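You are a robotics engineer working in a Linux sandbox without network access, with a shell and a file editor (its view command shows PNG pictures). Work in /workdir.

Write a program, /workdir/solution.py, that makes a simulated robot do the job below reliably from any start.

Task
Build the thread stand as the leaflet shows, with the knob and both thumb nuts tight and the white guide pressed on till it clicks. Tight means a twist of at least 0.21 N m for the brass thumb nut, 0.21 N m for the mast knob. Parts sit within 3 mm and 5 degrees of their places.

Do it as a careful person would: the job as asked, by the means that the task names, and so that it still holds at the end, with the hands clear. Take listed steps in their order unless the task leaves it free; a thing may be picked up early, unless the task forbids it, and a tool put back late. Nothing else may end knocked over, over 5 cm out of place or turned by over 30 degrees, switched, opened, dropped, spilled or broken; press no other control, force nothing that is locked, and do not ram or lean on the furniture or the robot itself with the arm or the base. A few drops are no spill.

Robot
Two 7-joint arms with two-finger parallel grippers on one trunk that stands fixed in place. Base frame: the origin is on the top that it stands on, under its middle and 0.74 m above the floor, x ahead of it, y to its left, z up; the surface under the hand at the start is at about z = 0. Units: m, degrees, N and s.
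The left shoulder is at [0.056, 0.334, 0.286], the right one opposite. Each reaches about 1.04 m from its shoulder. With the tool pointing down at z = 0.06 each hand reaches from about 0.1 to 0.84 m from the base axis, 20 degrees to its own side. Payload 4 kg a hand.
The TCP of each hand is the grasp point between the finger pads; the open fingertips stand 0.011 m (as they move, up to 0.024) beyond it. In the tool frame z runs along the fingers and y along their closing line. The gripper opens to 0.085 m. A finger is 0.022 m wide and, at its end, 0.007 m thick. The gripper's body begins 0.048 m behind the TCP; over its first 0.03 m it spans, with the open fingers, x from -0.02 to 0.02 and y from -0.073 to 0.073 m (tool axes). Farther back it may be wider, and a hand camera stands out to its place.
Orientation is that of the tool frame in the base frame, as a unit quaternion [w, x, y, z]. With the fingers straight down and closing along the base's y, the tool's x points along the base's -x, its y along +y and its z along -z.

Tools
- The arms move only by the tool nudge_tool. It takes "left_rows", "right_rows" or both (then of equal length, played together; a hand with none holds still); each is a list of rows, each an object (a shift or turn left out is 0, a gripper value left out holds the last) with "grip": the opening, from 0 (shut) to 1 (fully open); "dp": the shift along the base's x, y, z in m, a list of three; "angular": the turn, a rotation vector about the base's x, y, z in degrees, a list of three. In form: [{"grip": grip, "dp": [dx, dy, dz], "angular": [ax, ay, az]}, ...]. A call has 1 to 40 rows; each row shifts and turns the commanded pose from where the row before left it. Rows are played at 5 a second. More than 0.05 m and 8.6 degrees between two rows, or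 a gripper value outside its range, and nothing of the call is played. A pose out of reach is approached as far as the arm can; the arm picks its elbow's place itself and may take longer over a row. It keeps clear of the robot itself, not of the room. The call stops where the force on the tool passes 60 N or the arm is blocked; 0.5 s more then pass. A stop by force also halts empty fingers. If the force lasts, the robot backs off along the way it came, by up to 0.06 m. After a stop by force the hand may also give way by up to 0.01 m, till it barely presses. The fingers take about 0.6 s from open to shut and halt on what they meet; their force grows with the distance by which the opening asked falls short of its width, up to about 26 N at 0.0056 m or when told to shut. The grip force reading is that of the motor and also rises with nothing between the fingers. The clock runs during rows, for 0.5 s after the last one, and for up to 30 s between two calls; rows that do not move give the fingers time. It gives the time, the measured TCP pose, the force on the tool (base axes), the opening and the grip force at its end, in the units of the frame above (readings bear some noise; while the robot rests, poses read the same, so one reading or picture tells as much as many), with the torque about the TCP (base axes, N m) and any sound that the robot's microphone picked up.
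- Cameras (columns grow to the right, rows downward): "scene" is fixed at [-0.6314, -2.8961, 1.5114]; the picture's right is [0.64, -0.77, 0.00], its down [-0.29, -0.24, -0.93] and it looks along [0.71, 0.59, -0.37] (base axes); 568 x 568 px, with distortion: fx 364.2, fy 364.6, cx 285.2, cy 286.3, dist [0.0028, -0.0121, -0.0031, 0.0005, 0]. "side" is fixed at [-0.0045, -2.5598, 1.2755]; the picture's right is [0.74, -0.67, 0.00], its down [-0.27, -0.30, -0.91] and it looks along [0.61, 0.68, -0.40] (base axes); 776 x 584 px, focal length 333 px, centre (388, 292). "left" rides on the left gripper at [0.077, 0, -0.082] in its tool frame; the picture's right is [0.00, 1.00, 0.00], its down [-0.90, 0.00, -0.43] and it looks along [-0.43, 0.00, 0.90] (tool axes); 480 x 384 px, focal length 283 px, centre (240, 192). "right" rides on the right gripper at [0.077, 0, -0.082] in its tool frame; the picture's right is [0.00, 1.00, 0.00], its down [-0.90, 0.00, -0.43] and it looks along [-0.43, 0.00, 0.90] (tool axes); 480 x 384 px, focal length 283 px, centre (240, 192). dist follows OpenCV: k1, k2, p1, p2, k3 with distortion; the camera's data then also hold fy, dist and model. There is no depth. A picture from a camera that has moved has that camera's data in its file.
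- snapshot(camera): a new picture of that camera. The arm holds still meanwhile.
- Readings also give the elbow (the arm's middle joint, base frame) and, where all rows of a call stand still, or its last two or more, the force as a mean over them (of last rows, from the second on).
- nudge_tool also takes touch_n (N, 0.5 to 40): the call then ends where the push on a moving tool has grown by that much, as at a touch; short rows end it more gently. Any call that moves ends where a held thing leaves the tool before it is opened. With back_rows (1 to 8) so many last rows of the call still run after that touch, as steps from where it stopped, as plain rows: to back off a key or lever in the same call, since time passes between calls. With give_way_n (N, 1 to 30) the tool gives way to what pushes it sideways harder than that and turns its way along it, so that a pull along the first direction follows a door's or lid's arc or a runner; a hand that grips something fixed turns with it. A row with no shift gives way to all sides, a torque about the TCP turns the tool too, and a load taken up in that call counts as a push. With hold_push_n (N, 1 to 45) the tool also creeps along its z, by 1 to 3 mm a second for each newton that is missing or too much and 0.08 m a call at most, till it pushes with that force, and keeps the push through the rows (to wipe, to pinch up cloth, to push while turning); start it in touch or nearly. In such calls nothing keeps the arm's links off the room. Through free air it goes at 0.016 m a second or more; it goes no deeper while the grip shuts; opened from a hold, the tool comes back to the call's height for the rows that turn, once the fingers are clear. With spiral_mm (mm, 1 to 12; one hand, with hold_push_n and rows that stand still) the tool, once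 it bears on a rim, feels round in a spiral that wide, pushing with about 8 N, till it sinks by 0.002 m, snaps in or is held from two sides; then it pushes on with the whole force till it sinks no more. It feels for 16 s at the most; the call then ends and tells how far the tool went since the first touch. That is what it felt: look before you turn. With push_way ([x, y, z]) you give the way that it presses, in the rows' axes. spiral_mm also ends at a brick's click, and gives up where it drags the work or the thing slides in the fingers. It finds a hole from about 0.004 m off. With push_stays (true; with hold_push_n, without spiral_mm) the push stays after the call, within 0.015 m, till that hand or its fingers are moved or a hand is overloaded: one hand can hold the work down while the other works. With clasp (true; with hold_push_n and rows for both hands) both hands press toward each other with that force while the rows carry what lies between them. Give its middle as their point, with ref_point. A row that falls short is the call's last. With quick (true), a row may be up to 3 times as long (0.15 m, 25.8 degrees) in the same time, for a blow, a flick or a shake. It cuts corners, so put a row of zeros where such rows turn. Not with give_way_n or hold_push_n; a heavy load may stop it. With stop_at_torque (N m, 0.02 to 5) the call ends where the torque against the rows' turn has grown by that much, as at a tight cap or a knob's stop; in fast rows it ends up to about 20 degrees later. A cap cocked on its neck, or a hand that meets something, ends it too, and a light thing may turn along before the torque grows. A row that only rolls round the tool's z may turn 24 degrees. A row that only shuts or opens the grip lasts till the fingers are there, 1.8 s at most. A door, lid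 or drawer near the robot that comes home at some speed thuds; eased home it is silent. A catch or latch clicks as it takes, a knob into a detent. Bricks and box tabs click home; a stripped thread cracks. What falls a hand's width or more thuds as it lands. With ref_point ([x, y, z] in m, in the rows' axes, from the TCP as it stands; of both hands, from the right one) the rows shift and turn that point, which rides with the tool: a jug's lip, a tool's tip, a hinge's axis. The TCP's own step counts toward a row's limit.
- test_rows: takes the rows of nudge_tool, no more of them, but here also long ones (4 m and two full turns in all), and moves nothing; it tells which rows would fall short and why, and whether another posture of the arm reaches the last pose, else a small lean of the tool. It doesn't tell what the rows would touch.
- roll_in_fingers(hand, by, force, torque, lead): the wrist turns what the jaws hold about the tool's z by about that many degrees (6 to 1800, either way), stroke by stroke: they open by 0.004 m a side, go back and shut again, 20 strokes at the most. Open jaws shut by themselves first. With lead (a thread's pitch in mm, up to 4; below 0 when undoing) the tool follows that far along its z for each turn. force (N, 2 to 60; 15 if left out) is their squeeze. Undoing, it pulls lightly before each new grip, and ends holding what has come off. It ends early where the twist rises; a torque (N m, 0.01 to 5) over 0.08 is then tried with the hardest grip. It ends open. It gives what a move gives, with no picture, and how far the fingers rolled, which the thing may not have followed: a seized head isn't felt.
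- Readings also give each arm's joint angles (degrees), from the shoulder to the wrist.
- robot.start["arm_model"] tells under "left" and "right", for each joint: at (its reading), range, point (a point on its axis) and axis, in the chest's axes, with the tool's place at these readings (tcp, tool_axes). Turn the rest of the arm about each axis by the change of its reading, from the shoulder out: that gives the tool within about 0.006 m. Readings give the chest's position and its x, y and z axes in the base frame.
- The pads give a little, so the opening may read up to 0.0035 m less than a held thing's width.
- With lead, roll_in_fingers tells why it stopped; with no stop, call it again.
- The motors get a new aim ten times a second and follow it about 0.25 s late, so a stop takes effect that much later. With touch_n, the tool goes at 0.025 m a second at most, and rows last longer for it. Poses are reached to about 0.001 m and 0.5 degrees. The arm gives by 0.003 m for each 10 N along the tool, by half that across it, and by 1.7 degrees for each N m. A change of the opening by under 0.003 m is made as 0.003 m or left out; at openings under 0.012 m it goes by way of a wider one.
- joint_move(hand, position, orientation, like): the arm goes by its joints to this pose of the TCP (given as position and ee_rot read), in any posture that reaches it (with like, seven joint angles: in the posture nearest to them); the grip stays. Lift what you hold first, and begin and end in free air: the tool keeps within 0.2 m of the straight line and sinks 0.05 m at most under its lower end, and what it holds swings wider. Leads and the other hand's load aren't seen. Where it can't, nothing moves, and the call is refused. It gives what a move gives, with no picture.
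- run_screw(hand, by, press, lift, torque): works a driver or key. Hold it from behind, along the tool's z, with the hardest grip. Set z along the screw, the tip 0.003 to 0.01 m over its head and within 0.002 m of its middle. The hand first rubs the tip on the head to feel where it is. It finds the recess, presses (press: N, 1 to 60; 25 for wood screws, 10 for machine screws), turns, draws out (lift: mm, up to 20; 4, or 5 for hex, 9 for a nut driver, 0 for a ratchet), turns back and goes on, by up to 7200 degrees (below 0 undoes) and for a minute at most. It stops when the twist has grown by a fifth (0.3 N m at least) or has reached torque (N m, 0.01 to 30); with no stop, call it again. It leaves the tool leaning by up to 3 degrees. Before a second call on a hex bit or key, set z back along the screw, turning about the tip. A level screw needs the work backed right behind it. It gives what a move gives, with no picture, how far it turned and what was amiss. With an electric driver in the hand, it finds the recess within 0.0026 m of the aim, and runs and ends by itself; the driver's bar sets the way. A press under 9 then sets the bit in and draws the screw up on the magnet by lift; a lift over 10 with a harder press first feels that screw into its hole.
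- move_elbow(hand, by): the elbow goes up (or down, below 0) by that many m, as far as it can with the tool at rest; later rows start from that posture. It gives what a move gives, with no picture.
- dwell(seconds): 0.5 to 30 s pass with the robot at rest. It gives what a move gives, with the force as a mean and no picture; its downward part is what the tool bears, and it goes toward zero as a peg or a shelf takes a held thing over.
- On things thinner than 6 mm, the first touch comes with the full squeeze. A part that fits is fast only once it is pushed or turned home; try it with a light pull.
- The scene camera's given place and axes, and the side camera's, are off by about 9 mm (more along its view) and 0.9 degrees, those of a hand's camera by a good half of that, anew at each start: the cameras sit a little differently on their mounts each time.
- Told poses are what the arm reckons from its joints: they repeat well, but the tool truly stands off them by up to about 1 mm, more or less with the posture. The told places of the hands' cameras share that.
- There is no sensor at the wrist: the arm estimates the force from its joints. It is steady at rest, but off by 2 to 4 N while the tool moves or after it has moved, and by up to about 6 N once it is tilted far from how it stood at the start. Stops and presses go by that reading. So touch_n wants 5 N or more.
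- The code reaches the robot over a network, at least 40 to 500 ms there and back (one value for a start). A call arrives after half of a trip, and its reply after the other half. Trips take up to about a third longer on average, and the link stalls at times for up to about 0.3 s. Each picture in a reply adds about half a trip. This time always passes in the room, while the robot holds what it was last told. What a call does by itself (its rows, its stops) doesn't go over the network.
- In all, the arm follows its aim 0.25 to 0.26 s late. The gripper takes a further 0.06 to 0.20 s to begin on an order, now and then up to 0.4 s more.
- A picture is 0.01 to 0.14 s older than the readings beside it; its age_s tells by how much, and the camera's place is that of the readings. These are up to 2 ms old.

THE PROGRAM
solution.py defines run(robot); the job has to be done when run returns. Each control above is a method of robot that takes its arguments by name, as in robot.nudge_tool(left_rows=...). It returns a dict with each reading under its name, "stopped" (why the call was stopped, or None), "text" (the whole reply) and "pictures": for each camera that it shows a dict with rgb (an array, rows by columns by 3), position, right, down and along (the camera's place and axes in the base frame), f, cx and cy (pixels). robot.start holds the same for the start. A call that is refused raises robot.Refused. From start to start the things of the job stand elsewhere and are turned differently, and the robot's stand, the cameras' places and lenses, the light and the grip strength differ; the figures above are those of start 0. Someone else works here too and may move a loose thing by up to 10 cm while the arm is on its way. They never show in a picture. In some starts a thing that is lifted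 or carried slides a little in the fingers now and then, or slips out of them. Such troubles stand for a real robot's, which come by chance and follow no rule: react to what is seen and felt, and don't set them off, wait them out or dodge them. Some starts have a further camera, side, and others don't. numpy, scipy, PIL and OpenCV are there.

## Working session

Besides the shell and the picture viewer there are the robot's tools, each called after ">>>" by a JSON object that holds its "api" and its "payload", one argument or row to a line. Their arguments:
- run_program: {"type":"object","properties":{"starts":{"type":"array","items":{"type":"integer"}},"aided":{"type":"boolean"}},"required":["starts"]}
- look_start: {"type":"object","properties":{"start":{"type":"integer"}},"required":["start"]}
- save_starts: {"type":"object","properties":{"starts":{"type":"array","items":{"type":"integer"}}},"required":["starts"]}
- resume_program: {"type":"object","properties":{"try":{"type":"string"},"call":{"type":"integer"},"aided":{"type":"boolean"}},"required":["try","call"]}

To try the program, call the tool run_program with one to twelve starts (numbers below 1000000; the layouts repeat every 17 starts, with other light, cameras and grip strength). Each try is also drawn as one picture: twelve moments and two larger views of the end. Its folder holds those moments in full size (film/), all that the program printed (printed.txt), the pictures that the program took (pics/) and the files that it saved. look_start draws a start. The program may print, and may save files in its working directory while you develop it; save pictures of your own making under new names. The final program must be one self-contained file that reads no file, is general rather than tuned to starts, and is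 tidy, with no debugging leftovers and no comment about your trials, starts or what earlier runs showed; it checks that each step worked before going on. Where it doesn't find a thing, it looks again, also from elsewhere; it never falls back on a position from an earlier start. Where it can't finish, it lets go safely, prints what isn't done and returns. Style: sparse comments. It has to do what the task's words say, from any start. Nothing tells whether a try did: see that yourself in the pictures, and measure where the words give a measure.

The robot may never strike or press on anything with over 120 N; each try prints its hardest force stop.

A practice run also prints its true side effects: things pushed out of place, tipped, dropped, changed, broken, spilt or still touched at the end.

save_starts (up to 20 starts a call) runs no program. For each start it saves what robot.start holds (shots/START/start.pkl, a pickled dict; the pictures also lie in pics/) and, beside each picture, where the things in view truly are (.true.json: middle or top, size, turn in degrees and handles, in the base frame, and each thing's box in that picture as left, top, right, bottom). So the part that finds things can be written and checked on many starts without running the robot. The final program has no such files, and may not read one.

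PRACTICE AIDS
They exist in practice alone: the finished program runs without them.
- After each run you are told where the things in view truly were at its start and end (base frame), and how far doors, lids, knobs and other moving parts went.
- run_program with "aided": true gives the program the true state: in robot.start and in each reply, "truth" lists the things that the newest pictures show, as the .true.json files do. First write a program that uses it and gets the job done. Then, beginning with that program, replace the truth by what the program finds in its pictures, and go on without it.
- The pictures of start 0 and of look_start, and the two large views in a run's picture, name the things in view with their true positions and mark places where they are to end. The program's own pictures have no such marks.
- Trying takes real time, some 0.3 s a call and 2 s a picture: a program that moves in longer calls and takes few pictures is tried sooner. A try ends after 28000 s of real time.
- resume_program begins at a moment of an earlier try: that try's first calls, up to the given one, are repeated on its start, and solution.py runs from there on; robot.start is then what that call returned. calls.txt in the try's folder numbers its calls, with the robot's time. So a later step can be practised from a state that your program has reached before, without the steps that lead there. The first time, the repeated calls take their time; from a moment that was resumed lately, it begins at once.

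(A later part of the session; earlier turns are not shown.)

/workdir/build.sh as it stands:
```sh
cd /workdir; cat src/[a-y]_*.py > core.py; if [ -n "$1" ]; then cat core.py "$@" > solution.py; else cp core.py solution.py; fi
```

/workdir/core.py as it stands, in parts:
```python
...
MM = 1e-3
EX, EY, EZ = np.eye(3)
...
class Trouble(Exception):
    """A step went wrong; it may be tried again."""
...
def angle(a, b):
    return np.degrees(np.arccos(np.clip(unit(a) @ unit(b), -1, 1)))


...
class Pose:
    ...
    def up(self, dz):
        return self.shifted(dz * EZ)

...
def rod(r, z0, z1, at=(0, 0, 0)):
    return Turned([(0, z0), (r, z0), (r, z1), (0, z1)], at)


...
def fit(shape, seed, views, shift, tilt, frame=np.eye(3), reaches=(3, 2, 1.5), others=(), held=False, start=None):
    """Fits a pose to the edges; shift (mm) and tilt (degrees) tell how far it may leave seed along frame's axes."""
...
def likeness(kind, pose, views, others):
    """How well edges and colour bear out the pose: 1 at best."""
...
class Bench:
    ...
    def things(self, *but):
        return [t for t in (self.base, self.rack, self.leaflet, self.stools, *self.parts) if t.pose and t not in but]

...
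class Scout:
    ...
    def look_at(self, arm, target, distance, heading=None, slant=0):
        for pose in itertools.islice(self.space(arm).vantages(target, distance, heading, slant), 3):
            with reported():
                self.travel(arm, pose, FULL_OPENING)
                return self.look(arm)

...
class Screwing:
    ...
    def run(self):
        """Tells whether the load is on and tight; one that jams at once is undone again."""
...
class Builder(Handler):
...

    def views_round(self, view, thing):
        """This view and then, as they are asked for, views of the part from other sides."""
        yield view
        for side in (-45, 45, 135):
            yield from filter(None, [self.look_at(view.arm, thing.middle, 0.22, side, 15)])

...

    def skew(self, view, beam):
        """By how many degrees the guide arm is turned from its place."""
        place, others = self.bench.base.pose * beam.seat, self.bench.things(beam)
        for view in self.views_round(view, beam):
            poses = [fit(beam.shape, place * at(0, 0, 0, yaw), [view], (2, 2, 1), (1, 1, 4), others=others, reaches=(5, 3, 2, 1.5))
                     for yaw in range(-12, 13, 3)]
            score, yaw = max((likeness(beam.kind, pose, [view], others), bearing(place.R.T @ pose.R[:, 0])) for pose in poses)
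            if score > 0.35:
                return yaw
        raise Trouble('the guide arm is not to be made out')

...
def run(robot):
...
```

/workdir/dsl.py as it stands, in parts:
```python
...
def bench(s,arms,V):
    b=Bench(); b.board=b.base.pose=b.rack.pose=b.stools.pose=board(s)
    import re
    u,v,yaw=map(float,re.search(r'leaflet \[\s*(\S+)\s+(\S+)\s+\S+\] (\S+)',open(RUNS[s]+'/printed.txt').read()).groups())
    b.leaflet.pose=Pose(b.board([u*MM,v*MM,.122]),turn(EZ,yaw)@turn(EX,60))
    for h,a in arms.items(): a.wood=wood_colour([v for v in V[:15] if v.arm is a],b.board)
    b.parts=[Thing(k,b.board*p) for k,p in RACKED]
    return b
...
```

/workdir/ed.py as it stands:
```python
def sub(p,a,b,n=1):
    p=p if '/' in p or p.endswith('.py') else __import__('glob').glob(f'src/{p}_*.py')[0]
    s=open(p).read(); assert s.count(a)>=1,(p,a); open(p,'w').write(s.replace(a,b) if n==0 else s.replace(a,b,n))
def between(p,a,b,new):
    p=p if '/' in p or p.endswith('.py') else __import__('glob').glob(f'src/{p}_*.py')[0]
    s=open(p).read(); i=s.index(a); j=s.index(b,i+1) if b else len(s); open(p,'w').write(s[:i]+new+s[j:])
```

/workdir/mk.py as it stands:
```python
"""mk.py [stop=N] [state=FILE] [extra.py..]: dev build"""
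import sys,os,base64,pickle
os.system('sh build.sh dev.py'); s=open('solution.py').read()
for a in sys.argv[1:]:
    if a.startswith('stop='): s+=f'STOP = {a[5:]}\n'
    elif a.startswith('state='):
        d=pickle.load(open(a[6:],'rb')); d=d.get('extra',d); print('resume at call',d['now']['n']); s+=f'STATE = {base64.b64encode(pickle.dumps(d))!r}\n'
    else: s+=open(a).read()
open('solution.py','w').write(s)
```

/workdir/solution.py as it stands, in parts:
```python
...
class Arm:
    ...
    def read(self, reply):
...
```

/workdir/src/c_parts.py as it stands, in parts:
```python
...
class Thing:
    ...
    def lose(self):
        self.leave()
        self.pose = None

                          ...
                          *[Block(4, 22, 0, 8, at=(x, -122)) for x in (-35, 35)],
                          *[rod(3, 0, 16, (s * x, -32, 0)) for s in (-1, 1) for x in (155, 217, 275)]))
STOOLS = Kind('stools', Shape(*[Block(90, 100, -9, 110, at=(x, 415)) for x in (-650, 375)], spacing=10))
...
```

View /workdir/v.png

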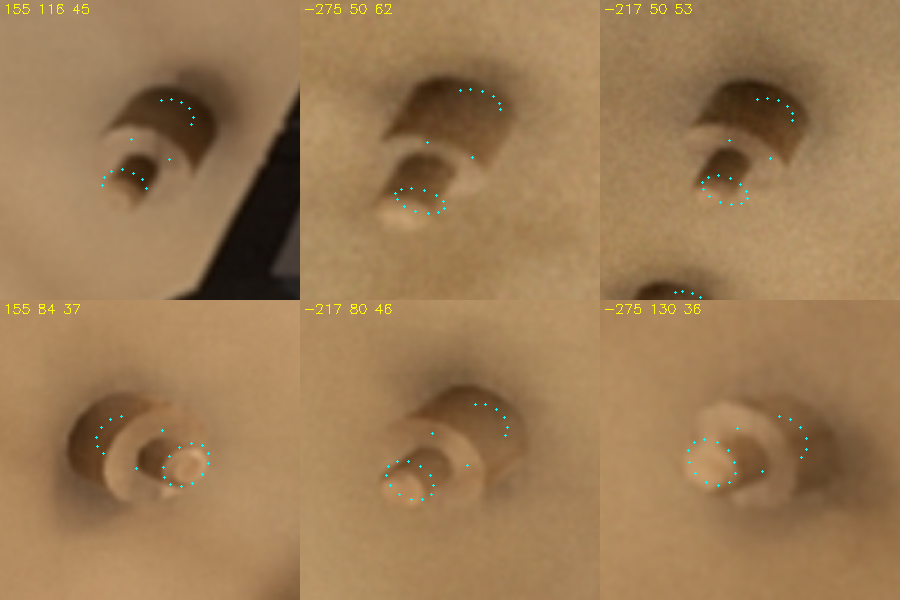

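```bash
cd /workdir && export OMP_NUM_THREADS=1; cp -r src src_c8; cat > e6.py <<'EOF'
from ed import *
sub('c',"""                          *[rod(3, 0, 16, (s * x, -32, 0)) for s in (-1, 1) for x in (155, 217, 275)]))""",
"""                          *[rod(*size, (s * x, -32, 0)) for size in ((7, 0, 10), (3, 10, 17))
                            for s in (-1, 1) for x in (155, 217, 275)]))""")
between('l','    def views_round','    def skew','''    def views_round(self, view, thing, slant):
        """This view and then, as they are asked for, views of the part from other sides."""
        yield view
        for side in (-45, 45, 135):
            yield from filter(None, [self.look_at(view.arm, thing.middle, 0.2, side, slant)])

    def seat_in(self, view, thing, goal):
        """By what margin the view shows the part on its post (one from above tells less), and how high over its place."""
        others, best = self.bench.things(thing), (-1, 0)
        least = 0.3 if angle(view.camera.p - thing.middle, EZ) > 38 else 0.48
        for rise in np.arange(0, goal.rise + 2 * MM, 1.5 * MM):
            pose = fit(thing.shape, goal.pose.up(rise), [view], (1, 1, 0.7), (1, 1, 1), others=others, reaches=(2, 1.5))
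            score = likeness(thing.kind, pose, [view], others) - 0.1 * (rise > 2.5 * MM)
            best = max(best, (score - least, pose.p[2] - goal.pose.p[2]))
        return best

    def confirm(self, thing, view, goal):
        """Makes sure from pictures that the part is down on its place."""
        readings = []
        for view in self.views_round(view, thing, -30):
            readings.append(self.seat_in(view, thing, goal))
            if readings[-1][0] > 0 and readings[-1][1] < 3.3 * MM:
                return
        margin, rise = max(readings)
        thing.pose, thing.racked = goal.pose.up(rise), True
        if margin <= 0:
            thing.lose()
        raise Trouble(f'the {thing.kind.name} is not down on its place')

''')
sub('l','self.views_round(view, beam):','self.views_round(view, beam, 15):')
EOF
python3 e6.py; sh build.sh; cat t26.py; cat mc.py; cat t14.py
```

```text
"""whole build on the kinematic mock with perfect perception"""
from t20 import *
import core as C
class M(mock.Mock):
    def nudge_tool(s,**k):
        h='left' if 'left_rows' in k else 'right'; r=super().nudge_tool(**k)
        w=s.want
        if w and r[h+'_gripper_width']<w and s.hand==h: s.st[h+'_gripper_width']=r[h+'_gripper_width']=w
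        if k.get('hold_push_n',0)>20: r['heard']='snap'
        if 'stop_at_torque' in k and 'hold_push_n' not in k:
            s.k+=1
            if s.k>8: r['stopped']='torque'
        return r
class V:
    def __init__(s,arm): s.arm=arm; s.tool=arm.pose
Arm.look=lambda a:V(a)
Keeper.check=lambda s,t,v:True; Keeper.watch=lambda *a:False; Handler.pinpoint=lambda s,t,v:t.pose; C.fit_held=lambda sh,h,v:h
Builder.true_place=lambda *a:np.zeros(3); Builder.seat_in=lambda *a:(1,0)
_sk=[-6,0]*99; Builder.skew=lambda *a:_sk.pop(0)
_lo=Handler.lower
def lo(s,tool,left):
    if s.load.thing.kind.screwed and left: _lo(s,tool.up(left-.002),0); s.robot.k=0; return left-.002
    return _lo(s,tool,left)
Handler.lower=lo
_d=Space.detour
def det(s,*a):
    t=time.time(); r=_d(s,*a); print(f' D{r and len(r)}({time.time()-t:.0f}s)',end=''); return r
Space.detour=det
_take=Handler.take
def take(s,t,P):
    s.robot.want=P.grasp.width; s.robot.hand=P.arm.hand
    if P.cost>62 or not P.goal.final: print(f" {t.kind.name[-8:]}:{P.arm.hand[0]}{P.cost:.0f}t{P.grasp.tilt}"+('' if P.goal.final else f'>{np.round(s.bench.board.local(P.goal.pose.p)[:2]/MM).astype(int)}'),end='',flush=True)
    _take(s,t,P)
Handler.take=take
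_lg=Handler.let_go
def lg(s,p): s.robot.want=0; return _lg(s,p)
Handler.let_go=lg
for s in map(int,sys.argv[1:]):
    S,b=setup(s); m=M(s); m.want=m.k=0; B=Builder(m); B.bench=b
    for t in b.parts[:9]: t.racked=True
    g=[t for t in b.parts if t.kind is GUIDE][0]
    if angle(g.pose.z,EZ)<60:
        R=turn(EZ,70)@turn(EY,90); g.pose=b.settled(g.shape,Pose(g.middle-R@g.shape.middle,R))
    for a in B.arms.values(): a.swing_to(PARKED[a.hand])
    t0=time.time(); print('s',s,end='')
    try: B.build(); B.clear_off()
    except Trouble as e: print('STOP',e)
    print(f' | robot {m.t:.0f}s calls {m.calls} cpu {time.time()-t0:.0f}s',flush=True)
"""mc.py seed count [kind substring]: random drops, planning chain offline"""
from rv import *
import mock,time
def state(run,k):
    e=pickle.load(open(f'{run}/state{k}.pkl','rb')); B=Builder(mock.Mock(0)); b=B.bench
    b.board=b.rack.pose=b.stools.pose=P(e['board']); b.base.pose=P(e['base']); b.leaflet.pose=P(e['leaflet'])
    for nm,p,le,ra,se,la in e['parts']:
        t=Thing(kinds[nm],P(p),le,ra); t.seat=P(se); b.parts.append(t)
    B.built=[b.parts[i] for i in e['built']]
    for a in B.arms.values(): a.swing_to(PARKED[a.hand])
    return B
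def case(seed,only=None):
    r=np.random.default_rng(seed)
    while 1:
        s=r.choice([1,2,5,13,15,16]); k=r.choice([0,1,5,7,9,11,13,14,15,16,17,18]); kind,place,entry=STEPS[k]
        if not only or only in kind.name: break
    B=state(f'runs/018_start{s}',k); b=B.bench; goal=Goal(kind.shape,b.base.pose*place,BOARD_TOP+entry*MM)
    th=min([t for t in b.parts if t.kind is kind and not t.seat],key=lambda t:norm(t.middle-goal.pose.p)); o=th.middle
    while 1:
        tilt=r.choice(kind.rests); R=turn(EZ,r.uniform(0,360))@turn(EY,tilt); c=o+r.uniform(0,.6)*(goal.pose.p-o)+r.normal(0,.05,3)
        pose=b.settled(kind.shape,Pose(c-R@kind.shape.middle,R)); S=pose(kind.shape.skin); u,v,_=b.board.local(pose(kind.shape.middle))
        if np.ptp(b.floor(S))==0 and v>-.26 and u<.45 and norm(c[:2])>.13 and all(norm(t.pose(t.shape.skin[::2])[:,None]-S[::9]).min()>3*MM and not t.shape.inside(t.pose.local(S)).any() for t in b.things(th)): break
    th.pose,th.racked,th.leaning=pose,False,False
    return B,th,goal,f'{seed} s{s} {kind.name[:14]} t{tilt} ({u*1e3:.0f},{v*1e3:.0f}):'
def chain(B,th,goal):
    out=[]; b=B.bench
    B.inspect=lambda t:B.arm_for(t.middle)
    def take(t,plan):
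        first=plan.arm.posture(plan.standoff); out.append(f"{'*'*(t is not th)}{plan.arm.hand[0]}{plan.cost:.0f}/{plan.grasp.tilt}{'e'*int(abs(plan.grasp.tool.R[2,1])>.9)}{'s'*int(plan.grasp.opening==plan.grasp.loose)}"); B.last=t
    B.take=take
    for _ in range(7):
        try: step=B.fetch(th,goal)
        except Trouble: return out+['FAIL']
        if step is goal: return out
        pose=step.pose
        if angle(pose.z,EZ)<45: pose=b.settled(B.last.shape,pose.turned(swing(pose.z,EZ),pose.p))
        B.last.pose,B.last.racked=pose,False
    return out+['LOOP']
if __name__=='__main__':
    for seed in range(int(sys.argv[1]),int(sys.argv[1])+int(sys.argv[2])):
        B,th,goal,name=case(seed,(sys.argv+[None])[3]); t=time.time(); print(name,*chain(B,th,goal),f'{time.time()-t:.0f}s',flush=True)
from dsl import *
import time
for s in map(int,sys.argv[1:]):
    T=truth(s); arms,V=views(RUNS[s],15); b=bench(s,arms,V); line=f's{s}'; t=time.time()
    for k in dict.fromkeys(LOOSE):
        F=b.search(k,V,b.things()); line+=' '+k.name.split()[-1 if k.shape is not CONE else 0][:3]
        kept=[]
        for th in F:
            sc=th.score
            if any(norm(th.middle-o.middle)<k.shape.radius for o in kept): continue
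            kept.append(th)
            tr=[o for o in T if o['name']==k.name]; o=min(tr,key=lambda o:norm(th.middle[:2]-o['centre'][:2])) if tr else None
            d=norm(th.middle[:2]-o['centre'][:2])*1e3 if o else 999
            t_=angle(th.pose.z,EZ); extra=len(kept)>LOOSE.count(k)
            if extra and sc<.3: break
            line+=f" {sc:.2f}"+((f"(t{t_:.0f}/{o['tilt']} d{d:.0f})" if d>2.5 or abs(t_-o['tilt'])>3.5 else '') if d<30 else f"F{np.round(b.board.local(th.middle)[:2]*1e3).astype(int)}")
            if len(kept)>LOOSE.count(k): break
        b.parts+=kept[:LOOSE.count(k)]
    pickle.dump(([(t.kind.name,t.pose.p,t.pose.R) for t in b.parts],),open(f'found{s}.pkl','wb'))
    print(line,f'{time.time()-t:.0f}s')
```

```bash
cd /workdir && export OMP_NUM_THREADS=1; mkdir -p fb && cp found*.pkl fb/; (timeout 560 python3 t14.py 1 2 3 5 6 8 9 > o1.txt 2>&1 &  timeout 560 python3 t14.py 10 11 12 13 15 16 > o2.txt 2>&1; wait); cp fb/found*.pkl .; cat o1.txt o2.txt
```

```text
s1 pur 0.80 ora 0.66(t1/0 d3) kno 0.81 hol 0.63 0.61 nut 0.84 0.82 pad 0.89 0.88 gui 0.71 8s
s2 pur 0.74 ora 0.78 kno 0.84 hol 0.73 0.57 nut 0.87 0.86 pad 0.83 0.80 gui 0.77 9s
s3 pur 0.77 ora 0.74 kno 0.83 hol 0.85 0.59 nut 0.83 0.80 pad 0.82 0.80 gui 0.60 9s
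s5 pur 0.75 ora 0.73 kno 0.82 hol 0.63 0.60(t0/0 d3) nut 0.85 0.75 pad 0.81 0.79 gui 0.58 8s
s6 pur 0.79 ora 0.72 kno 0.84 hol 0.70 0.63 nut 0.85F[-355  -36] 0.72F[221  66] pad 0.91 0.80 gui 0.59 9s
s8 pur 0.77 ora 0.71 kno 0.83 hol 0.77 0.71 nut 0.86 0.84 pad 0.85 0.73 gui 0.55 8s
s9 pur 0.80 ora 0.70 kno 0.83 hol 0.77 0.64 nut 0.84 0.82F[ 416 -146] pad 0.91 0.90 gui 0.68 0.35F[ 490 -308] 7s
s10 pur 0.81 ora 0.78 kno 0.84 hol 0.79 0.64 nut 0.87 0.80 pad 0.91 0.84 gui 0.61 8s
s11 pur 0.74 ora 0.71 kno 0.79 hol 0.73 0.71 nut 0.87 0.81 pad 0.88 0.75 gui 0.65 8s
s12 pur 0.81 ora 0.71 kno 0.83 hol 0.70 0.63 nut 0.90 0.86 pad 0.90 0.82 gui 0.75 9s
s13 pur 0.72 ora 0.71 kno 0.84 hol 0.69 0.64 nut 0.85 0.78 pad 0.80 0.77 gui 0.61 0.32F[ 415 -284] 8s
s15 pur 0.73 ora 0.75 kno 0.81 hol 0.85 0.81 0.37F[-458  408] nut 0.82 0.62(t44/40 d1) pad 0.89(t1/0 d3) 0.78 gui 0.63 0.33F[ 380 -284] 8s
s16 pur 0.71 ora 0.73 kno 0.83 hol 0.83 0.59 nut 0.84F[424 -81] 0.82 pad 0.89 0.80 gui 0.82 0.32F[ 377 -286] 8s
```

```bash
cd /workdir && export OMP_NUM_THREADS=1; (timeout 570 python3 t26.py 1 9 > o1.txt 2>&1 &  timeout 570 python3 mc.py 100 14 spring > o2.txt 2>&1; wait); cat o1.txt o2.txt
```

```text
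s 1 na guide:l58t90>[-152 -128] na guide:r114t60>[-160 -120] humb nut:r43t15>[-160 -100] cork pad:l63t0 cork pad:l100t45>[-180 -200] e holder:l116t60 | robot 800s calls 319 cpu 58s
s 9 na guide:r84t90>[ -32 -208] na guide:r116t60>[ -40 -200] ver mast:l81t60>[  29 -200] humb nut:l64t30>[-160 -180] cork pad:l80t15 cork pad:l67t0 ver mast:r85t45 | robot 850s calls 325 cpu 63s
100 s15 tension spring t90 (-181,-149): r108/30 1s
101 s13 tension spring t90 (-243,-41): l123/45 r26/0 7s
102 s1 tension spring t0 (-178,-11): r29/0 4s
103 s1 tension spring t90 (-248,-12): r123/60 7s
104 s2 tension spring t0 (-113,-128): r25/0 2s
105 s2 tension spring t90 (-140,-21): r93/90s r113/45 r25/0 59s
106 s2 tension spring t0 (-247,-71): r36/0 6s
107 s16 tension spring t90 (-245,61): r116/45 r26/0 8s
108 s16 tension spring t90 (-49,21): l122/60s 51s
109 s1 tension spring t90 (-188,-41): r124/60 9s
110 s1 tension spring t90 (-295,-48): *l75/45 r111/45 r25/0 47s
111 s15 tension spring t90 (-158,20): r107/30 1s
112 s5 tension spring t90 (-134,-50): r116/60 8s
113 s2 tension spring t0 (-208,2): r27/0 3s
```

```bash
cd /workdir && export OMP_NUM_THREADS=1
python3 mk.py; python3 -c "import ast;ast.parse(open('solution.py').read())"; grep -n "views_round" solution.py
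```

```text
1728:    def views_round(self, view, thing, slant):
1747:        for view in self.views_round(view, thing, -30):
1760:        for view in self.views_round(view, beam, 15):
```

>>> {"api": "run_program", "payload": {
  "starts": [35,36,37,38,39,41,43,46,47,48,49,50]
}}

```text
start 35: the program ran to its end; ended at 1426 s after 508 calls; force stops 0; side effects: none; picture: runs/021_start35/film.png
truly, at the start (base frame, m): cone holder middle [0.273, -0.265, 0.027], turned -106.0 degrees; tension disc middle [0.422, -0.005, 0.021], turned 45.0 degrees; tension disc middle [0.378, -0.049, 0.021], turned 45.0 degrees; purple yarn cone middle [0.323, -0.004, 0.065], turned -130.0 degrees; tension spring middle [0.337, -0.09, 0.028], turned 45.0 degrees; cork pad middle [0.893, 0.211, 0.005], turned -53.0 degrees; tension disc middle [0.641, 0.214, 0.021], turned 45.0 degrees; cone holder middle [0.568, 0.452, 0.015], turned -114.0 degrees; tension disc middle [0.685, 0.258, 0.021], turned 45.0 degrees; tension spring middle [0.726, 0.299, 0.028], turned 45.0 degrees; green mast middle [0.343, -0.194, 0.075], turned 45.0 degrees; orange yarn cone middle [0.761, 0.482, 0.056], turned -106.0 degrees; silver mast middle [0.831, 0.293, 0.079], turned 45.0 degrees; guide arm middle [0.595, 0.041, 0.022], turned 45.0 degrees; china guide middle [0.491, 0.259, 0.018], turned 97.0 degrees; brass thumb nut middle [0.557, 0.512, 0.007], turned 75.0 degrees
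truly, at the end (base frame, m): cone holder middle [0.533, 0.197, 0.06], turned -37.0 degrees; tension disc middle [0.499, 0.045, 0.04], turned 14.0 degrees; purple yarn cone middle [0.44, 0.103, 0.089], turned -160.0 degrees; cone holder middle [0.439, 0.104, 0.06], turned 178.0 degrees; tension disc middle [0.592, 0.138, 0.04], turned 49.0 degrees; green mast middle [0.486, 0.151, 0.092], turned 133.0 degrees; orange yarn cone middle [0.532, 0.196, 0.089], turned -106.0 degrees; silver mast middle [0.486, 0.151, 0.206], turned 45.0 degrees; guide arm middle [0.486, 0.15, 0.262], turned 45.0 degrees; china guide middle [0.546, 0.091, 0.045], turned -130.0 degrees; mast knob middle [0.486, 0.151, 0.279], turned 50.0 degrees; brass thumb nut middle [0.499, 0.045, 0.067], turned -117.0 degrees; brass thumb nut middle [0.592, 0.138, 0.067], turned 137.0 degrees; thread stand leaflet middle [0.298, 0.264, 0.133], turned 47.0 degrees
truly, parts that move: brown carton back bottom flap turns from 90 (shut) to 0 (open) degrees: 0 at the start, 0 to 0 on the way, 0 at the end; brown carton left bottom flap turns from 90 (shut) to 0 (open) degrees: 0 at the start, 0 to 0 on the way, 0 at the end
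[143] the tension spring is not down on its place
[506] The thread stand is built.

start 36: the program ran to its end; ended at 1241 s after 509 calls; force stops 0; side effects: none; picture: runs/021_start36/film.png
truly, at the start (base frame, m): cone holder middle [0.276, 0.035, 0.036], turned 1.0 degrees; cork pad middle [0.407, -0.166, 0.014], turned -41.0 degrees; tension disc middle [0.422, -0.005, 0.021], turned 45.0 degrees; tension disc middle [0.378, -0.049, 0.021], turned 45.0 degrees; purple yarn cone middle [0.211, -0.182, 0.06], turned 168.0 degrees; tension spring middle [0.337, -0.09, 0.028], turned 45.0 degrees; cork pad middle [0.614, 0.363, 0.014], turned -142.0 degrees; tension disc middle [0.641, 0.214, 0.021], turned 45.0 degrees; cone holder middle [0.914, 0.259, 0.027], turned 12.0 degrees; tension disc middle [0.685, 0.258, 0.021], turned 45.0 degrees; tension spring middle [0.726, 0.299, 0.028], turned 45.0 degrees; green mast middle [0.343, -0.194, 0.075], turned 45.0 degrees; orange yarn cone middle [0.715, 0.438, 0.065], turned -43.0 degrees; silver mast middle [0.831, 0.293, 0.079], turned 45.0 degrees; guide arm middle [0.595, 0.041, 0.022], turned 45.0 degrees; china guide middle [0.495, 0.271, 0.018], turned 160.0 degrees
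truly, at the end (base frame, m): cork pad middle [0.44, 0.103, 0.028], turned -42.0 degrees; tension disc middle [0.499, 0.044, 0.04], turned 14.0 degrees; purple yarn cone middle [0.441, 0.102, 0.089], turned -96.0 degrees; cone holder middle [0.533, 0.196, 0.06], turned -50.0 degrees; tension disc middle [0.593, 0.137, 0.04], turned 36.0 degrees; green mast middle [0.486, 0.15, 0.092], turned 43.0 degrees; orange yarn cone middle [0.533, 0.195, 0.089], turned -73.0 degrees; silver mast middle [0.486, 0.15, 0.206], turned 135.0 degrees; guide arm middle [0.487, 0.149, 0.262], turned 45.0 degrees; china guide middle [0.546, 0.09, 0.045], turned 27.0 degrees; mast knob middle [0.486, 0.15, 0.279], turned -77.0 degrees; brass thumb nut middle [0.499, 0.044, 0.067], turned -146.0 degrees; brass thumb nut middle [0.593, 0.137, 0.067], turned 0.0 degrees; thread stand leaflet middle [0.313, 0.286, 0.133], turned 42.0 degrees
truly, parts that move: brown carton back bottom flap turns from 90 (shut) to 0 (open) degrees: 0 at the start, 0 to 0 on the way, 0 at the end; brown carton left bottom flap turns from 90 (shut) to 0 (open) degrees: 0 at the start, 0 to 0 on the way, 0 at the end
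[45] the china guide cannot be put down as it is held
[160] the tension spring is not down on its place
[182] the tension spring is not down on its place
[374] the cone holder is not where it was
[507] The thread stand is built.

start 37: the program ran to its end; ended at 947 s after 375 calls; force stops 0; side effects: none; picture: runs/021_start37/film.png
truly, at the start (base frame, m): cone holder middle [0.131, -0.158, 0.027], turned -18.0 degrees; cork pad middle [0.426, -0.179, 0.014], turned -89.0 degrees; tension disc middle [0.387, -0.04, 0.021], turned 45.0 degrees; tension disc middle [0.343, -0.084, 0.021], turned 45.0 degrees; purple yarn cone middle [0.25, -0.005, 0.065], turned 73.0 degrees; cork pad middle [0.709, 0.168, 0.014], turned 45.0 degrees; tension disc middle [0.606, 0.179, 0.021], turned 45.0 degrees; cone holder middle [0.706, 0.381, 0.036], turned -84.0 degrees; tension disc middle [0.65, 0.223, 0.021], turned 45.0 degrees; tension spring middle [0.691, 0.264, 0.028], turned 45.0 degrees; green mast middle [0.308, -0.23, 0.075], turned 45.0 degrees; orange yarn cone middle [0.845, 0.152, 0.056], turned -70.0 degrees; silver mast middle [0.795, 0.258, 0.079], turned 45.0 degrees; guide arm middle [0.56, 0.006, 0.022], turned 45.0 degrees; china guide middle [0.496, -0.076, 0.018], turned -64.0 degrees; mast knob middle [0.677, 0.047, 0.012], turned 66.0 degrees
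truly, at the end (base frame, m): 
truly, parts that move: brown carton back bottom flap turns from 90 (shut) to 0 (open) degrees: 0 at the start, 0 to 0 on the way, 0 at the end; brown carton left bottom flap turns from 90 (shut) to 0 (open) degrees: 0 at the start, 0 to 0 on the way, 0 at the end
[345] the guide arm slipped out
[353] there is no way to take the guide arm
[355] there is no way to take the guide arm
[357] there is no way to take the guide arm
[359] there is no way to take the guide arm
[361] there is no way to take the guide arm
[363] there is no way to take the guide arm
[365] there is no way to take the guide arm
[367] there is no way to take the guide arm
[369] there is no way to take the guide arm
[371] there is no way to take the guide arm
[373] there is no way to take the guide arm
[373] Stopped: the guide arm could not be fitted. Not done: guide arm, mast knob

start 38: the program ran to its end; ended at 1360 s after 503 calls; force stops 0; side effects: none; picture: runs/021_start38/film.png
truly, at the start (base frame, m): cone holder middle [0.197, -0.153, 0.031], turned 167.0 degrees; purple yarn cone middle [0.228, -0.046, 0.065], turned -148.0 degrees; cork pad middle [0.65, 0.028, 0.005], turned 10.0 degrees; tension disc middle [0.606, 0.25, 0.021], turned 45.0 degrees; cone holder middle [0.628, 0.454, 0.036], turned 80.0 degrees; tension disc middle [0.65, 0.293, 0.021], turned 45.0 degrees; tension spring middle [0.691, 0.334, 0.028], turned 45.0 degrees; green mast middle [0.308, -0.159, 0.075], turned 45.0 degrees; orange yarn cone middle [0.759, 0.441, 0.065], turned 101.0 degrees; silver mast middle [0.795, 0.329, 0.079], turned 45.0 degrees; guide arm middle [0.56, 0.076, 0.022], turned 45.0 degrees; china guide middle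 [0.292, 0.099, 0.018], turned -7.0 degrees; mast knob middle [0.529, 0.328, 0.021], turned -140.0 degrees; brass thumb nut middle [0.786, 0.163, 0.007], turned 18.0 degrees; thread stand leaflet middle [0.29, 0.327, 0.133], turned 47.0 degrees; thread stand base middle [0.474, 0.163, 0.054], turned 45.0 degrees
truly, at the end (base frame, m): cone holder middle [0.405, 0.139, 0.06], turned -140.0 degrees; tension disc middle [0.464, 0.08, 0.04], turned 33.0 degrees; purple yarn cone middle [0.406, 0.139, 0.089], turned -107.0 degrees; cork pad middle [0.405, 0.139, 0.028], turned 56.0 degrees; cone holder middle [0.498, 0.232, 0.06], turned 58.0 degrees; tension disc middle [0.557, 0.173, 0.04], turned 41.0 degrees; green mast middle [0.451, 0.186, 0.092], turned 133.0 degrees; orange yarn cone middle [0.498, 0.232, 0.089], turned 101.0 degrees; silver mast middle [0.451, 0.186, 0.206], turned 45.0 degrees; guide arm middle [0.452, 0.186, 0.262], turned 45.0 degrees; china guide middle [0.511, 0.126, 0.045], turned -62.0 degrees; mast knob middle [0.451, 0.186, 0.279], turned -89.0 degrees; brass thumb nut middle [0.464, 0.08, 0.067], turned 107.0 degrees; brass thumb nut middle [0.557, 0.173, 0.067], turned 26.0 degrees; thread stand leaflet middle [0.29, 0.327, 0.133], turned 47.0 degrees
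truly, parts that move: brown carton back bottom flap turns from 90 (shut) to 0 (open) degrees: 0 at the start, 0 to 0 on the way, 0 at the end; brown carton left bottom flap turns from 90 (shut) to 0 (open) degrees: 0 at the start, 0 to 0 on the way, 0 at the end
[336] the orange yarn cone slipped out
[409] the silver mast slipped out
[501] The thread stand is built.

start 39: the program ran to its end; ended at 1279 s after 525 calls; force stops 0; side effects: none; picture: runs/021_start39/film.png
truly, at the start (base frame, m): cone holder middle [0.117, -0.227, 0.027], turned -125.0 degrees; tension disc middle [0.351, -0.005, 0.021], turned 45.0 degrees; purple yarn cone middle [0.102, -0.099, 0.065], turned 87.0 degrees; cork pad middle [0.833, 0.332, 0.01], turned 164.0 degrees; tension disc middle [0.571, 0.214, 0.021], turned 45.0 degrees; cone holder middle [0.79, 0.163, 0.027], turned 10.0 degrees; tension disc middle [0.614, 0.258, 0.021], turned 45.0 degrees; tension spring middle [0.655, 0.299, 0.028], turned 45.0 degrees; green mast middle [0.272, -0.194, 0.075], turned 45.0 degrees; orange yarn cone middle [0.693, 0.106, 0.056], turned -59.0 degrees; silver mast middle [0.76, 0.293, 0.079], turned 45.0 degrees; guide arm middle [0.525, 0.041, 0.022], turned 45.0 degrees; mast knob middle [0.496, 0.274, 0.021], turned -134.0 degrees; brass thumb nut middle [0.624, 0.4, 0.016], turned -96.0 degrees; thread stand leaflet middle [0.27, 0.3, 0.133], turned 45.0 degrees; thread stand base middle [0.438, 0.127, 0.054], turned 45.0 degrees
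truly, at the end (base frame, m): cone holder middle [0.369, 0.104, 0.06], turned -134.0 degrees; cork pad middle [0.369, 0.104, 0.028], turned 22.0 degrees; tension disc middle [0.428, 0.044, 0.04], turned 64.0 degrees; purple yarn cone middle [0.37, 0.104, 0.089], turned 24.0 degrees; cone holder middle [0.463, 0.197, 0.06], turned -31.0 degrees; tension disc middle [0.522, 0.138, 0.04], turned 20.0 degrees; green mast middle [0.415, 0.151, 0.092], turned 44.0 degrees; orange yarn cone middle [0.463, 0.197, 0.089], turned 1.0 degrees; silver mast middle [0.415, 0.151, 0.206], turned -45.0 degrees; guide arm middle [0.415, 0.15, 0.262], turned 45.0 degrees; china guide middle [0.475, 0.091, 0.045], turned 4.0 degrees; mast knob middle [0.415, 0.151, 0.279], turned -59.0 degrees; brass thumb nut middle [0.428, 0.044, 0.067], turned 133.0 degrees; brass thumb nut middle [0.522, 0.138, 0.067], turned -16.0 degrees; thread stand leaflet middle [0.27, 0.3, 0.133], turned 45.0 degrees
truly, parts that move: brown carton back bottom flap turns from 90 (shut) to 0 (open) degrees: 0 at the start, 0 to 0 on the way, 0 at the end; brown carton left bottom flap turns from 90 (shut) to 0 (open) degrees: 0 at the start, 0 to 0 on the way, 0 at the end
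[325] the cone holder slipped out
[393] the purple yarn cone slipped out
[434] the green mast did not come up
[523] The thread stand is built.

start 41: the program ran to its end; ended at 1095 s after 426 calls; force stops 0; side effects: none; picture: runs/021_start41/film.png
truly, at the start (base frame, m): cone holder middle [0.276, -0.008, 0.036], turned 13.0 degrees; cork pad middle [0.352, -0.147, 0.014], turned -85.0 degrees; purple yarn cone middle [0.154, -0.189, 0.061], turned -55.0 degrees; cork pad middle [0.742, 0.131, 0.005], turned -102.0 degrees; tension disc middle [0.571, 0.214, 0.021], turned 45.0 degrees; cone holder middle [0.768, 0.405, 0.027], turned -62.0 degrees; tension disc middle [0.614, 0.258, 0.021], turned 45.0 degrees; tension spring middle [0.655, 0.299, 0.028], turned 45.0 degrees; green mast middle [0.272, -0.194, 0.075], turned 45.0 degrees; orange yarn cone middle [0.641, 0.508, 0.061], turned -83.0 degrees; silver mast middle [0.76, 0.293, 0.079], turned 45.0 degrees; guide arm middle [0.525, 0.041, 0.022], turned 45.0 degrees; mast knob middle [0.52, 0.279, 0.021], turned 45.0 degrees; brass thumb nut middle [0.568, 0.357, 0.016], turned -118.0 degrees; thread stand leaflet middle [0.311, 0.339, 0.133], turned 44.0 degrees
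truly, at the end (base frame, m): tension disc middle [0.428, 0.044, 0.04], turned 72.0 degrees; purple yarn cone middle [0.37, 0.103, 0.089], turned 29.0 degrees; tension disc middle [0.522, 0.137, 0.04], turned 26.0 degrees; green mast middle [0.416, 0.15, 0.092], turned 42.0 degrees; orange yarn cone middle [0.462, 0.196, 0.089], turned -76.0 degrees; silver mast middle [0.416, 0.15, 0.206], turned 45.0 degrees; guide arm middle [0.416, 0.15, 0.262], turned 45.0 degrees; china guide middle [0.475, 0.09, 0.045], turned -28.0 degrees; mast knob middle [0.416, 0.15, 0.279], turned -150.0 degrees; brass thumb nut middle [0.428, 0.044, 0.067], turned 36.0 degrees; brass thumb nut middle [0.522, 0.137, 0.067], turned 10.0 degrees; thread stand leaflet middle [0.311, 0.339, 0.133], turned 44.0 degrees
truly, parts that move: brown carton back bottom flap turns from 90 (shut) to 0 (open) degrees: 0 at the start, 0 to 0 on the way, 0 at the end; brown carton left bottom flap turns from 90 (shut) to 0 (open) degrees: 0 at the start, 0 to 0 on the way, 0 at the end
[424] The thread stand is built.

start 43: the program ran to its end; ended at 1518 s after 466 calls; force stops 0; side effects: none; picture: runs/021_start43/film.png
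truly, at the start (base frame, m): cone holder middle [0.392, -0.081, 0.036], turned -164.0 degrees; cork pad middle [0.201, -0.189, 0.005], turned -159.0 degrees; cork pad middle [0.745, 0.146, 0.005], turned -13.0 degrees; tension disc middle [0.606, 0.25, 0.021], turned 45.0 degrees; cone holder middle [0.691, 0.257, 0.036], turned 129.0 degrees; tension disc middle [0.65, 0.293, 0.021], turned 45.0 degrees; green mast middle [0.308, -0.159, 0.075], turned 45.0 degrees; orange yarn cone middle [0.504, 0.506, 0.056], turned 52.0 degrees; silver mast middle [0.795, 0.329, 0.079], turned 45.0 degrees; guide arm middle [0.56, 0.076, 0.022], turned 45.0 degrees; mast knob middle [0.547, 0.337, 0.021], turned -75.0 degrees; brass thumb nut middle [0.872, 0.354, 0.007], turned 103.0 degrees; thread stand leaflet middle [0.311, 0.332, 0.133], turned 44.0 degrees
truly, at the end (base frame, m): cone holder middle [0.405, 0.139, 0.06], turned -165.0 degrees; tension disc middle [0.464, 0.08, 0.035], turned 56.0 degrees; tension disc middle [0.464, 0.079, 0.04], turned 17.0 degrees; purple yarn cone middle [0.405, 0.139, 0.089], turned -102.0 degrees; tension disc middle [0.557, 0.173, 0.035], turned 46.0 degrees; tension disc middle [0.557, 0.173, 0.04], turned 40.0 degrees; green mast middle [0.452, 0.185, 0.092], turned 135.0 degrees; orange yarn cone middle [0.497, 0.232, 0.089], turned 53.0 degrees; silver mast middle [0.452, 0.185, 0.208], turned 44.0 degrees; guide arm middle [0.452, 0.186, 0.262], turned 45.0 degrees; china guide middle [0.511, 0.126, 0.045], turned -22.0 degrees; mast knob middle [0.249, 0.124, 0.014], turned 133.0 degrees; brass thumb nut middle [0.464, 0.079, 0.067], turned 169.0 degrees; brass thumb nut middle [0.558, 0.173, 0.067], turned 125.0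 degrees; thread stand leaflet middle [0.311, 0.332, 0.133], turned 44.0 degrees
truly, parts that move: brown carton back bottom flap turns from 90 (shut) to 0 (open) degrees: 0 at the start, 0 to 0 on the way, 0 at the end; brown carton left bottom flap turns from 90 (shut) to 0 (open) degrees: 0 at the start, 0 to 0 on the way, 0 at the end
[426] the mast knob has come off
[436] there is no way to take the mast knob
[440] there is no way to take the mast knob
[444] there is no way to take the mast knob
[446] there is no way to take the mast knob
[448] there is no way to take the mast knob
[452] there is no way to take the mast knob
[454] there is no way to take the mast knob
[456] there is no way to take the mast knob
[460] there is no way to take the mast knob
[462] there is no way to take the mast knob
[464] there is no way to take the mast knob
[464] Stopped: the mast knob could not be fitted. Not done: mast knob

start 46: the simulator could not run this start; take another

start 47: the program ran to its end; ended at 1132 s after 461 calls; force stops 0; side effects: none; picture: runs/021_start47/film.png
truly, at the start (base frame, m): cork pad middle [0.358, -0.095, 0.014], turned -167.0 degrees; purple yarn cone middle [0.054, -0.12, 0.023], turned -61.0 degrees; cork pad middle [0.666, 0.529, 0.013], turned 49.0 degrees; tension disc middle [0.606, 0.25, 0.021], turned 45.0 degrees; cone holder middle [0.73, 0.17, 0.032], turned -120.0 degrees; tension disc middle [0.65, 0.293, 0.021], turned 45.0 degrees; green mast middle [0.308, -0.159, 0.075], turned 45.0 degrees; orange yarn cone middle [0.737, 0.443, 0.065], turned -179.0 degrees; silver mast middle [0.795, 0.329, 0.079], turned 45.0 degrees; mast knob middle [0.555, 0.315, 0.021], turned 45.0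 degrees; thread stand leaflet middle [0.269, 0.293, 0.133], turned 44.0 degrees; red scrap tray middle [0.64, 0.421, -0.115], turned 135.0 degrees; thread stand base middle [0.474, 0.163, 0.054], turned 45.0 degrees; thread stand board middle [0.488, 0.148, 0.015], turned 45.0 degrees
truly, at the end (base frame, m): cork pad middle [0.405, 0.14, 0.028], turned 176.0 degrees; purple yarn cone middle [0.406, 0.139, 0.089], turned -91.0 degrees; cone holder middle [0.498, 0.234, 0.06], turned -153.0 degrees; green mast middle [0.451, 0.186, 0.092], turned 134.0 degrees; orange yarn cone middle [0.498, 0.235, 0.089], turned 101.0 degrees; silver mast middle [0.451, 0.186, 0.206], turned 45.0 degrees; guide arm middle [0.452, 0.186, 0.262], turned 45.0 degrees; china guide middle [0.511, 0.127, 0.045], turned -21.0 degrees; mast knob middle [0.451, 0.186, 0.279], turned 66.0 degrees; brass thumb nut middle [0.465, 0.08, 0.067], turned -172.0 degrees; brass thumb nut middle [0.558, 0.174, 0.067], turned -44.0 degrees; thread stand leaflet middle [0.269, 0.293, 0.133], turned 44.0 degrees
truly, parts that move: brown carton back bottom flap turns from 90 (shut) to 0 (open) degrees: 0 at the start, 0 to 0 on the way, 0 at the end; brown carton left bottom flap turns from 90 (shut) to 0 (open) degrees: 0 at the start, 0 to 0 on the way, 0 at the end
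[459] The thread stand is built.

start 48: the program ran to its end; ended at 1184 s after 456 calls; force stops 0; side effects: none; picture: runs/021_start48/film.png
truly, at the start (base frame, m): cone holder middle [0.181, -0.148, 0.027], turned -25.0 degrees; cork pad middle [0.382, -0.144, 0.014], turned -88.0 degrees; purple yarn cone middle [0.189, -0.005, 0.065], turned -158.0 degrees; tension disc middle [0.606, 0.25, 0.021], turned 45.0 degrees; cone holder middle [0.61, 0.33, 0.036], turned -169.0 degrees; tension disc middle [0.65, 0.293, 0.021], turned 45.0 degrees; tension spring middle [0.691, 0.334, 0.028], turned 45.0 degrees; green mast middle [0.308, -0.159, 0.075], turned 45.0 degrees; orange yarn cone middle [0.88, 0.319, 0.061], turned 137.0 degrees; silver mast middle [0.795, 0.329, 0.079], turned 45.0 degrees; guide arm middle [0.56, 0.076, 0.022], turned 45.0 degrees; china guide middle [0.362, 0.191, 0.018], turned -77.0 degrees; mast knob middle [0.52, 0.323, 0.021], turned 130.0 degrees; brass thumb nut middle [0.733, 0.45, 0.016], turned 97.0 degrees; thread stand leaflet middle [0.331, 0.353, 0.133], turned 45.0 degrees; thread stand base middle [0.474, 0.163, 0.054], turned 45.0 degrees
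truly, at the end (base frame, m): cork pad middle [0.498, 0.232, 0.028], turned -64.0 degrees; tension disc middle [0.464, 0.079, 0.04], turned 75.0 degrees; purple yarn cone middle [0.405, 0.138, 0.089], turned -128.0 degrees; cork pad middle [0.404, 0.138, 0.028], turned -118.0 degrees; tension disc middle [0.557, 0.172, 0.04], turned 53.0 degrees; green mast middle [0.451, 0.185, 0.092], turned 44.0 degrees; orange yarn cone middle [0.498, 0.232, 0.089], turned 48.0 degrees; silver mast middle [0.45, 0.185, 0.206], turned 45.0 degrees; guide arm middle [0.45, 0.185, 0.262], turned 45.0 degrees; china guide middle [0.51, 0.125, 0.045], turned 41.0 degrees; mast knob middle [0.45, 0.185, 0.279], turned -167.0 degrees; brass thumb nut middle [0.463, 0.079, 0.067], turned 70.0 degrees; brass thumb nut middle [0.557, 0.172, 0.067], turned -85.0 degrees; thread stand leaflet middle [0.331, 0.353, 0.133], turned 45.0 degrees
truly, parts that move: brown carton back bottom flap turns from 90 (shut) to 0 (open) degrees: 0 at the start, 0 to 0 on the way, 0 at the end; brown carton left bottom flap turns from 90 (shut) to 0 (open) degrees: 0 at the start, 0 to 0 on the way, 0 at the end
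[220] the brass thumb nut slipped out
[454] The thread stand is built.

start 49: the program ran to its end; ended at 1132 s after 467 calls; force stops 0; side effects: none; picture: runs/021_start49/film.png
truly, at the start (base frame, m): cone holder middle [0.262, -0.078, 0.036], turned 48.0 degrees; cork pad middle [0.39, -0.162, 0.014], turned -116.0 degrees; tension disc middle [0.387, -0.04, 0.021], turned 45.0 degrees; tension disc middle [0.343, -0.084, 0.021], turned 45.0 degrees; purple yarn cone middle [0.106, -0.191, 0.056], turned -85.0 degrees; cork pad middle [0.557, -0.132, 0.005], turned -110.0 degrees; tension disc middle [0.606, 0.179, 0.021], turned 45.0 degrees; cone holder middle [0.607, 0.332, 0.036], turned -115.0 degrees; tension disc middle [0.65, 0.223, 0.021], turned 45.0 degrees; tension spring middle [0.691, 0.264, 0.028], turned 45.0 degrees; green mast middle [0.308, -0.23, 0.075], turned 45.0 degrees; orange yarn cone middle [0.809, 0.103, 0.056], turned -38.0 degrees; silver mast middle [0.795, 0.258, 0.079], turned 45.0 degrees; guide arm middle [0.56, 0.006, 0.022], turned 45.0 degrees; china guide middle [0.333, 0.039, 0.018], turned 39.0 degrees; mast knob middle [0.676, 0.124, 0.021], turned 87.0 degrees
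truly, at the end (base frame, m): cone holder middle [0.406, 0.068, 0.06], turned 69.0 degrees; tension disc middle [0.464, 0.008, 0.04], turned 74.0 degrees; purple yarn cone middle [0.406, 0.068, 0.089], turned -86.0 degrees; cone holder middle [0.498, 0.161, 0.06], turned -134.0 degrees; tension disc middle [0.558, 0.101, 0.04], turned 43.0 degrees; green mast middle [0.452, 0.114, 0.092], turned 135.0 degrees; orange yarn cone middle [0.498, 0.16, 0.089], turned -18.0 degrees; silver mast middle [0.452, 0.114, 0.206], turned -135.0 degrees; guide arm middle [0.453, 0.114, 0.262], turned 45.0 degrees; china guide middle [0.511, 0.055, 0.045], turned -8.0 degrees; mast knob middle [0.452, 0.114, 0.279], turned -102.0 degrees; brass thumb nut middle [0.465, 0.008, 0.067], turned 11.0 degrees; brass thumb nut middle [0.558, 0.102, 0.067], turned 30.0 degrees
truly, parts that move: brown carton left bottom flap turns from 90 (shut) to 0 (open) degrees: 0 at the start, 0 to 0 on the way, 0 at the end; brown carton back bottom flap turns from 90 (shut) to 0 (open) degrees: 0 at the start, 0 to 0 on the way, 0 at the end
[465] The thread stand is built.

start 50: the program ran to its end; ended at 1423 s after 560 calls; force stops 0; side effects: none; picture: runs/021_start50/film.png
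truly, at the start (base frame, m): cone holder middle [0.152, -0.173, 0.015], turned 129.0 degrees; cork pad middle [0.423, -0.11, 0.014], turned 109.0 degrees; tension disc middle [0.387, 0.03, 0.021], turned 45.0 degrees; tension disc middle [0.343, -0.013, 0.021], turned 45.0 degrees; purple yarn cone middle [0.214, -0.278, 0.024], turned 128.0 degrees; cork pad middle [0.54, -0.079, 0.005], turned -30.0 degrees; tension disc middle [0.606, 0.25, 0.021], turned 45.0 degrees; cone holder middle [0.572, 0.397, 0.036], turned -52.0 degrees; tension disc middle [0.65, 0.293, 0.021], turned 45.0 degrees; tension spring middle [0.691, 0.334, 0.028], turned 45.0 degrees; green mast middle [0.308, -0.159, 0.075], turned 45.0 degrees; orange yarn cone middle [0.699, 0.408, 0.065], turned -42.0 degrees; silver mast middle [0.795, 0.329, 0.079], turned 45.0 degrees; guide arm middle [0.56, 0.076, 0.022], turned 45.0 degrees; china guide middle [0.429, 0.269, 0.018], turned -141.0 degrees; mast knob middle [0.531, 0.301, 0.021], turned -103.0 degrees
truly, at the end (base frame, m): cone holder middle [0.498, 0.232, 0.06], turned 59.0 degrees; cork pad middle [0.404, 0.139, 0.028], turned 125.0 degrees; tension disc middle [0.464, 0.079, 0.035], turned 56.0 degrees; tension disc middle [0.464, 0.08, 0.04], turned 66.0 degrees; purple yarn cone middle [0.406, 0.139, 0.089], turned 69.0 degrees; cork pad middle [0.498, 0.232, 0.028], turned 47.0 degrees; tension disc middle [0.557, 0.173, 0.035], turned 35.0 degrees; cone holder middle [0.405, 0.139, 0.06], turned -102.0 degrees; tension disc middle [0.557, 0.173, 0.04], turned 123.0 degrees; green mast middle [0.451, 0.186, 0.092], turned 133.0 degrees; orange yarn cone middle [0.499, 0.232, 0.089], turned -49.0 degrees; silver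 mast middle [0.451, 0.185, 0.206], turned -136.0 degrees; guide arm middle [0.451, 0.185, 0.262], turned 45.0 degrees; china guide middle [0.511, 0.126, 0.045], turned -80.0 degrees; mast knob middle [0.451, 0.185, 0.279], turned -27.0 degrees; brass thumb nut middle [0.464, 0.08, 0.067], turned -99.0 degrees
[135] the tension disc slipped out
[258] the brass thumb nut slipped out
[352] the cone holder did not come up
[558] The thread stand is built.
```

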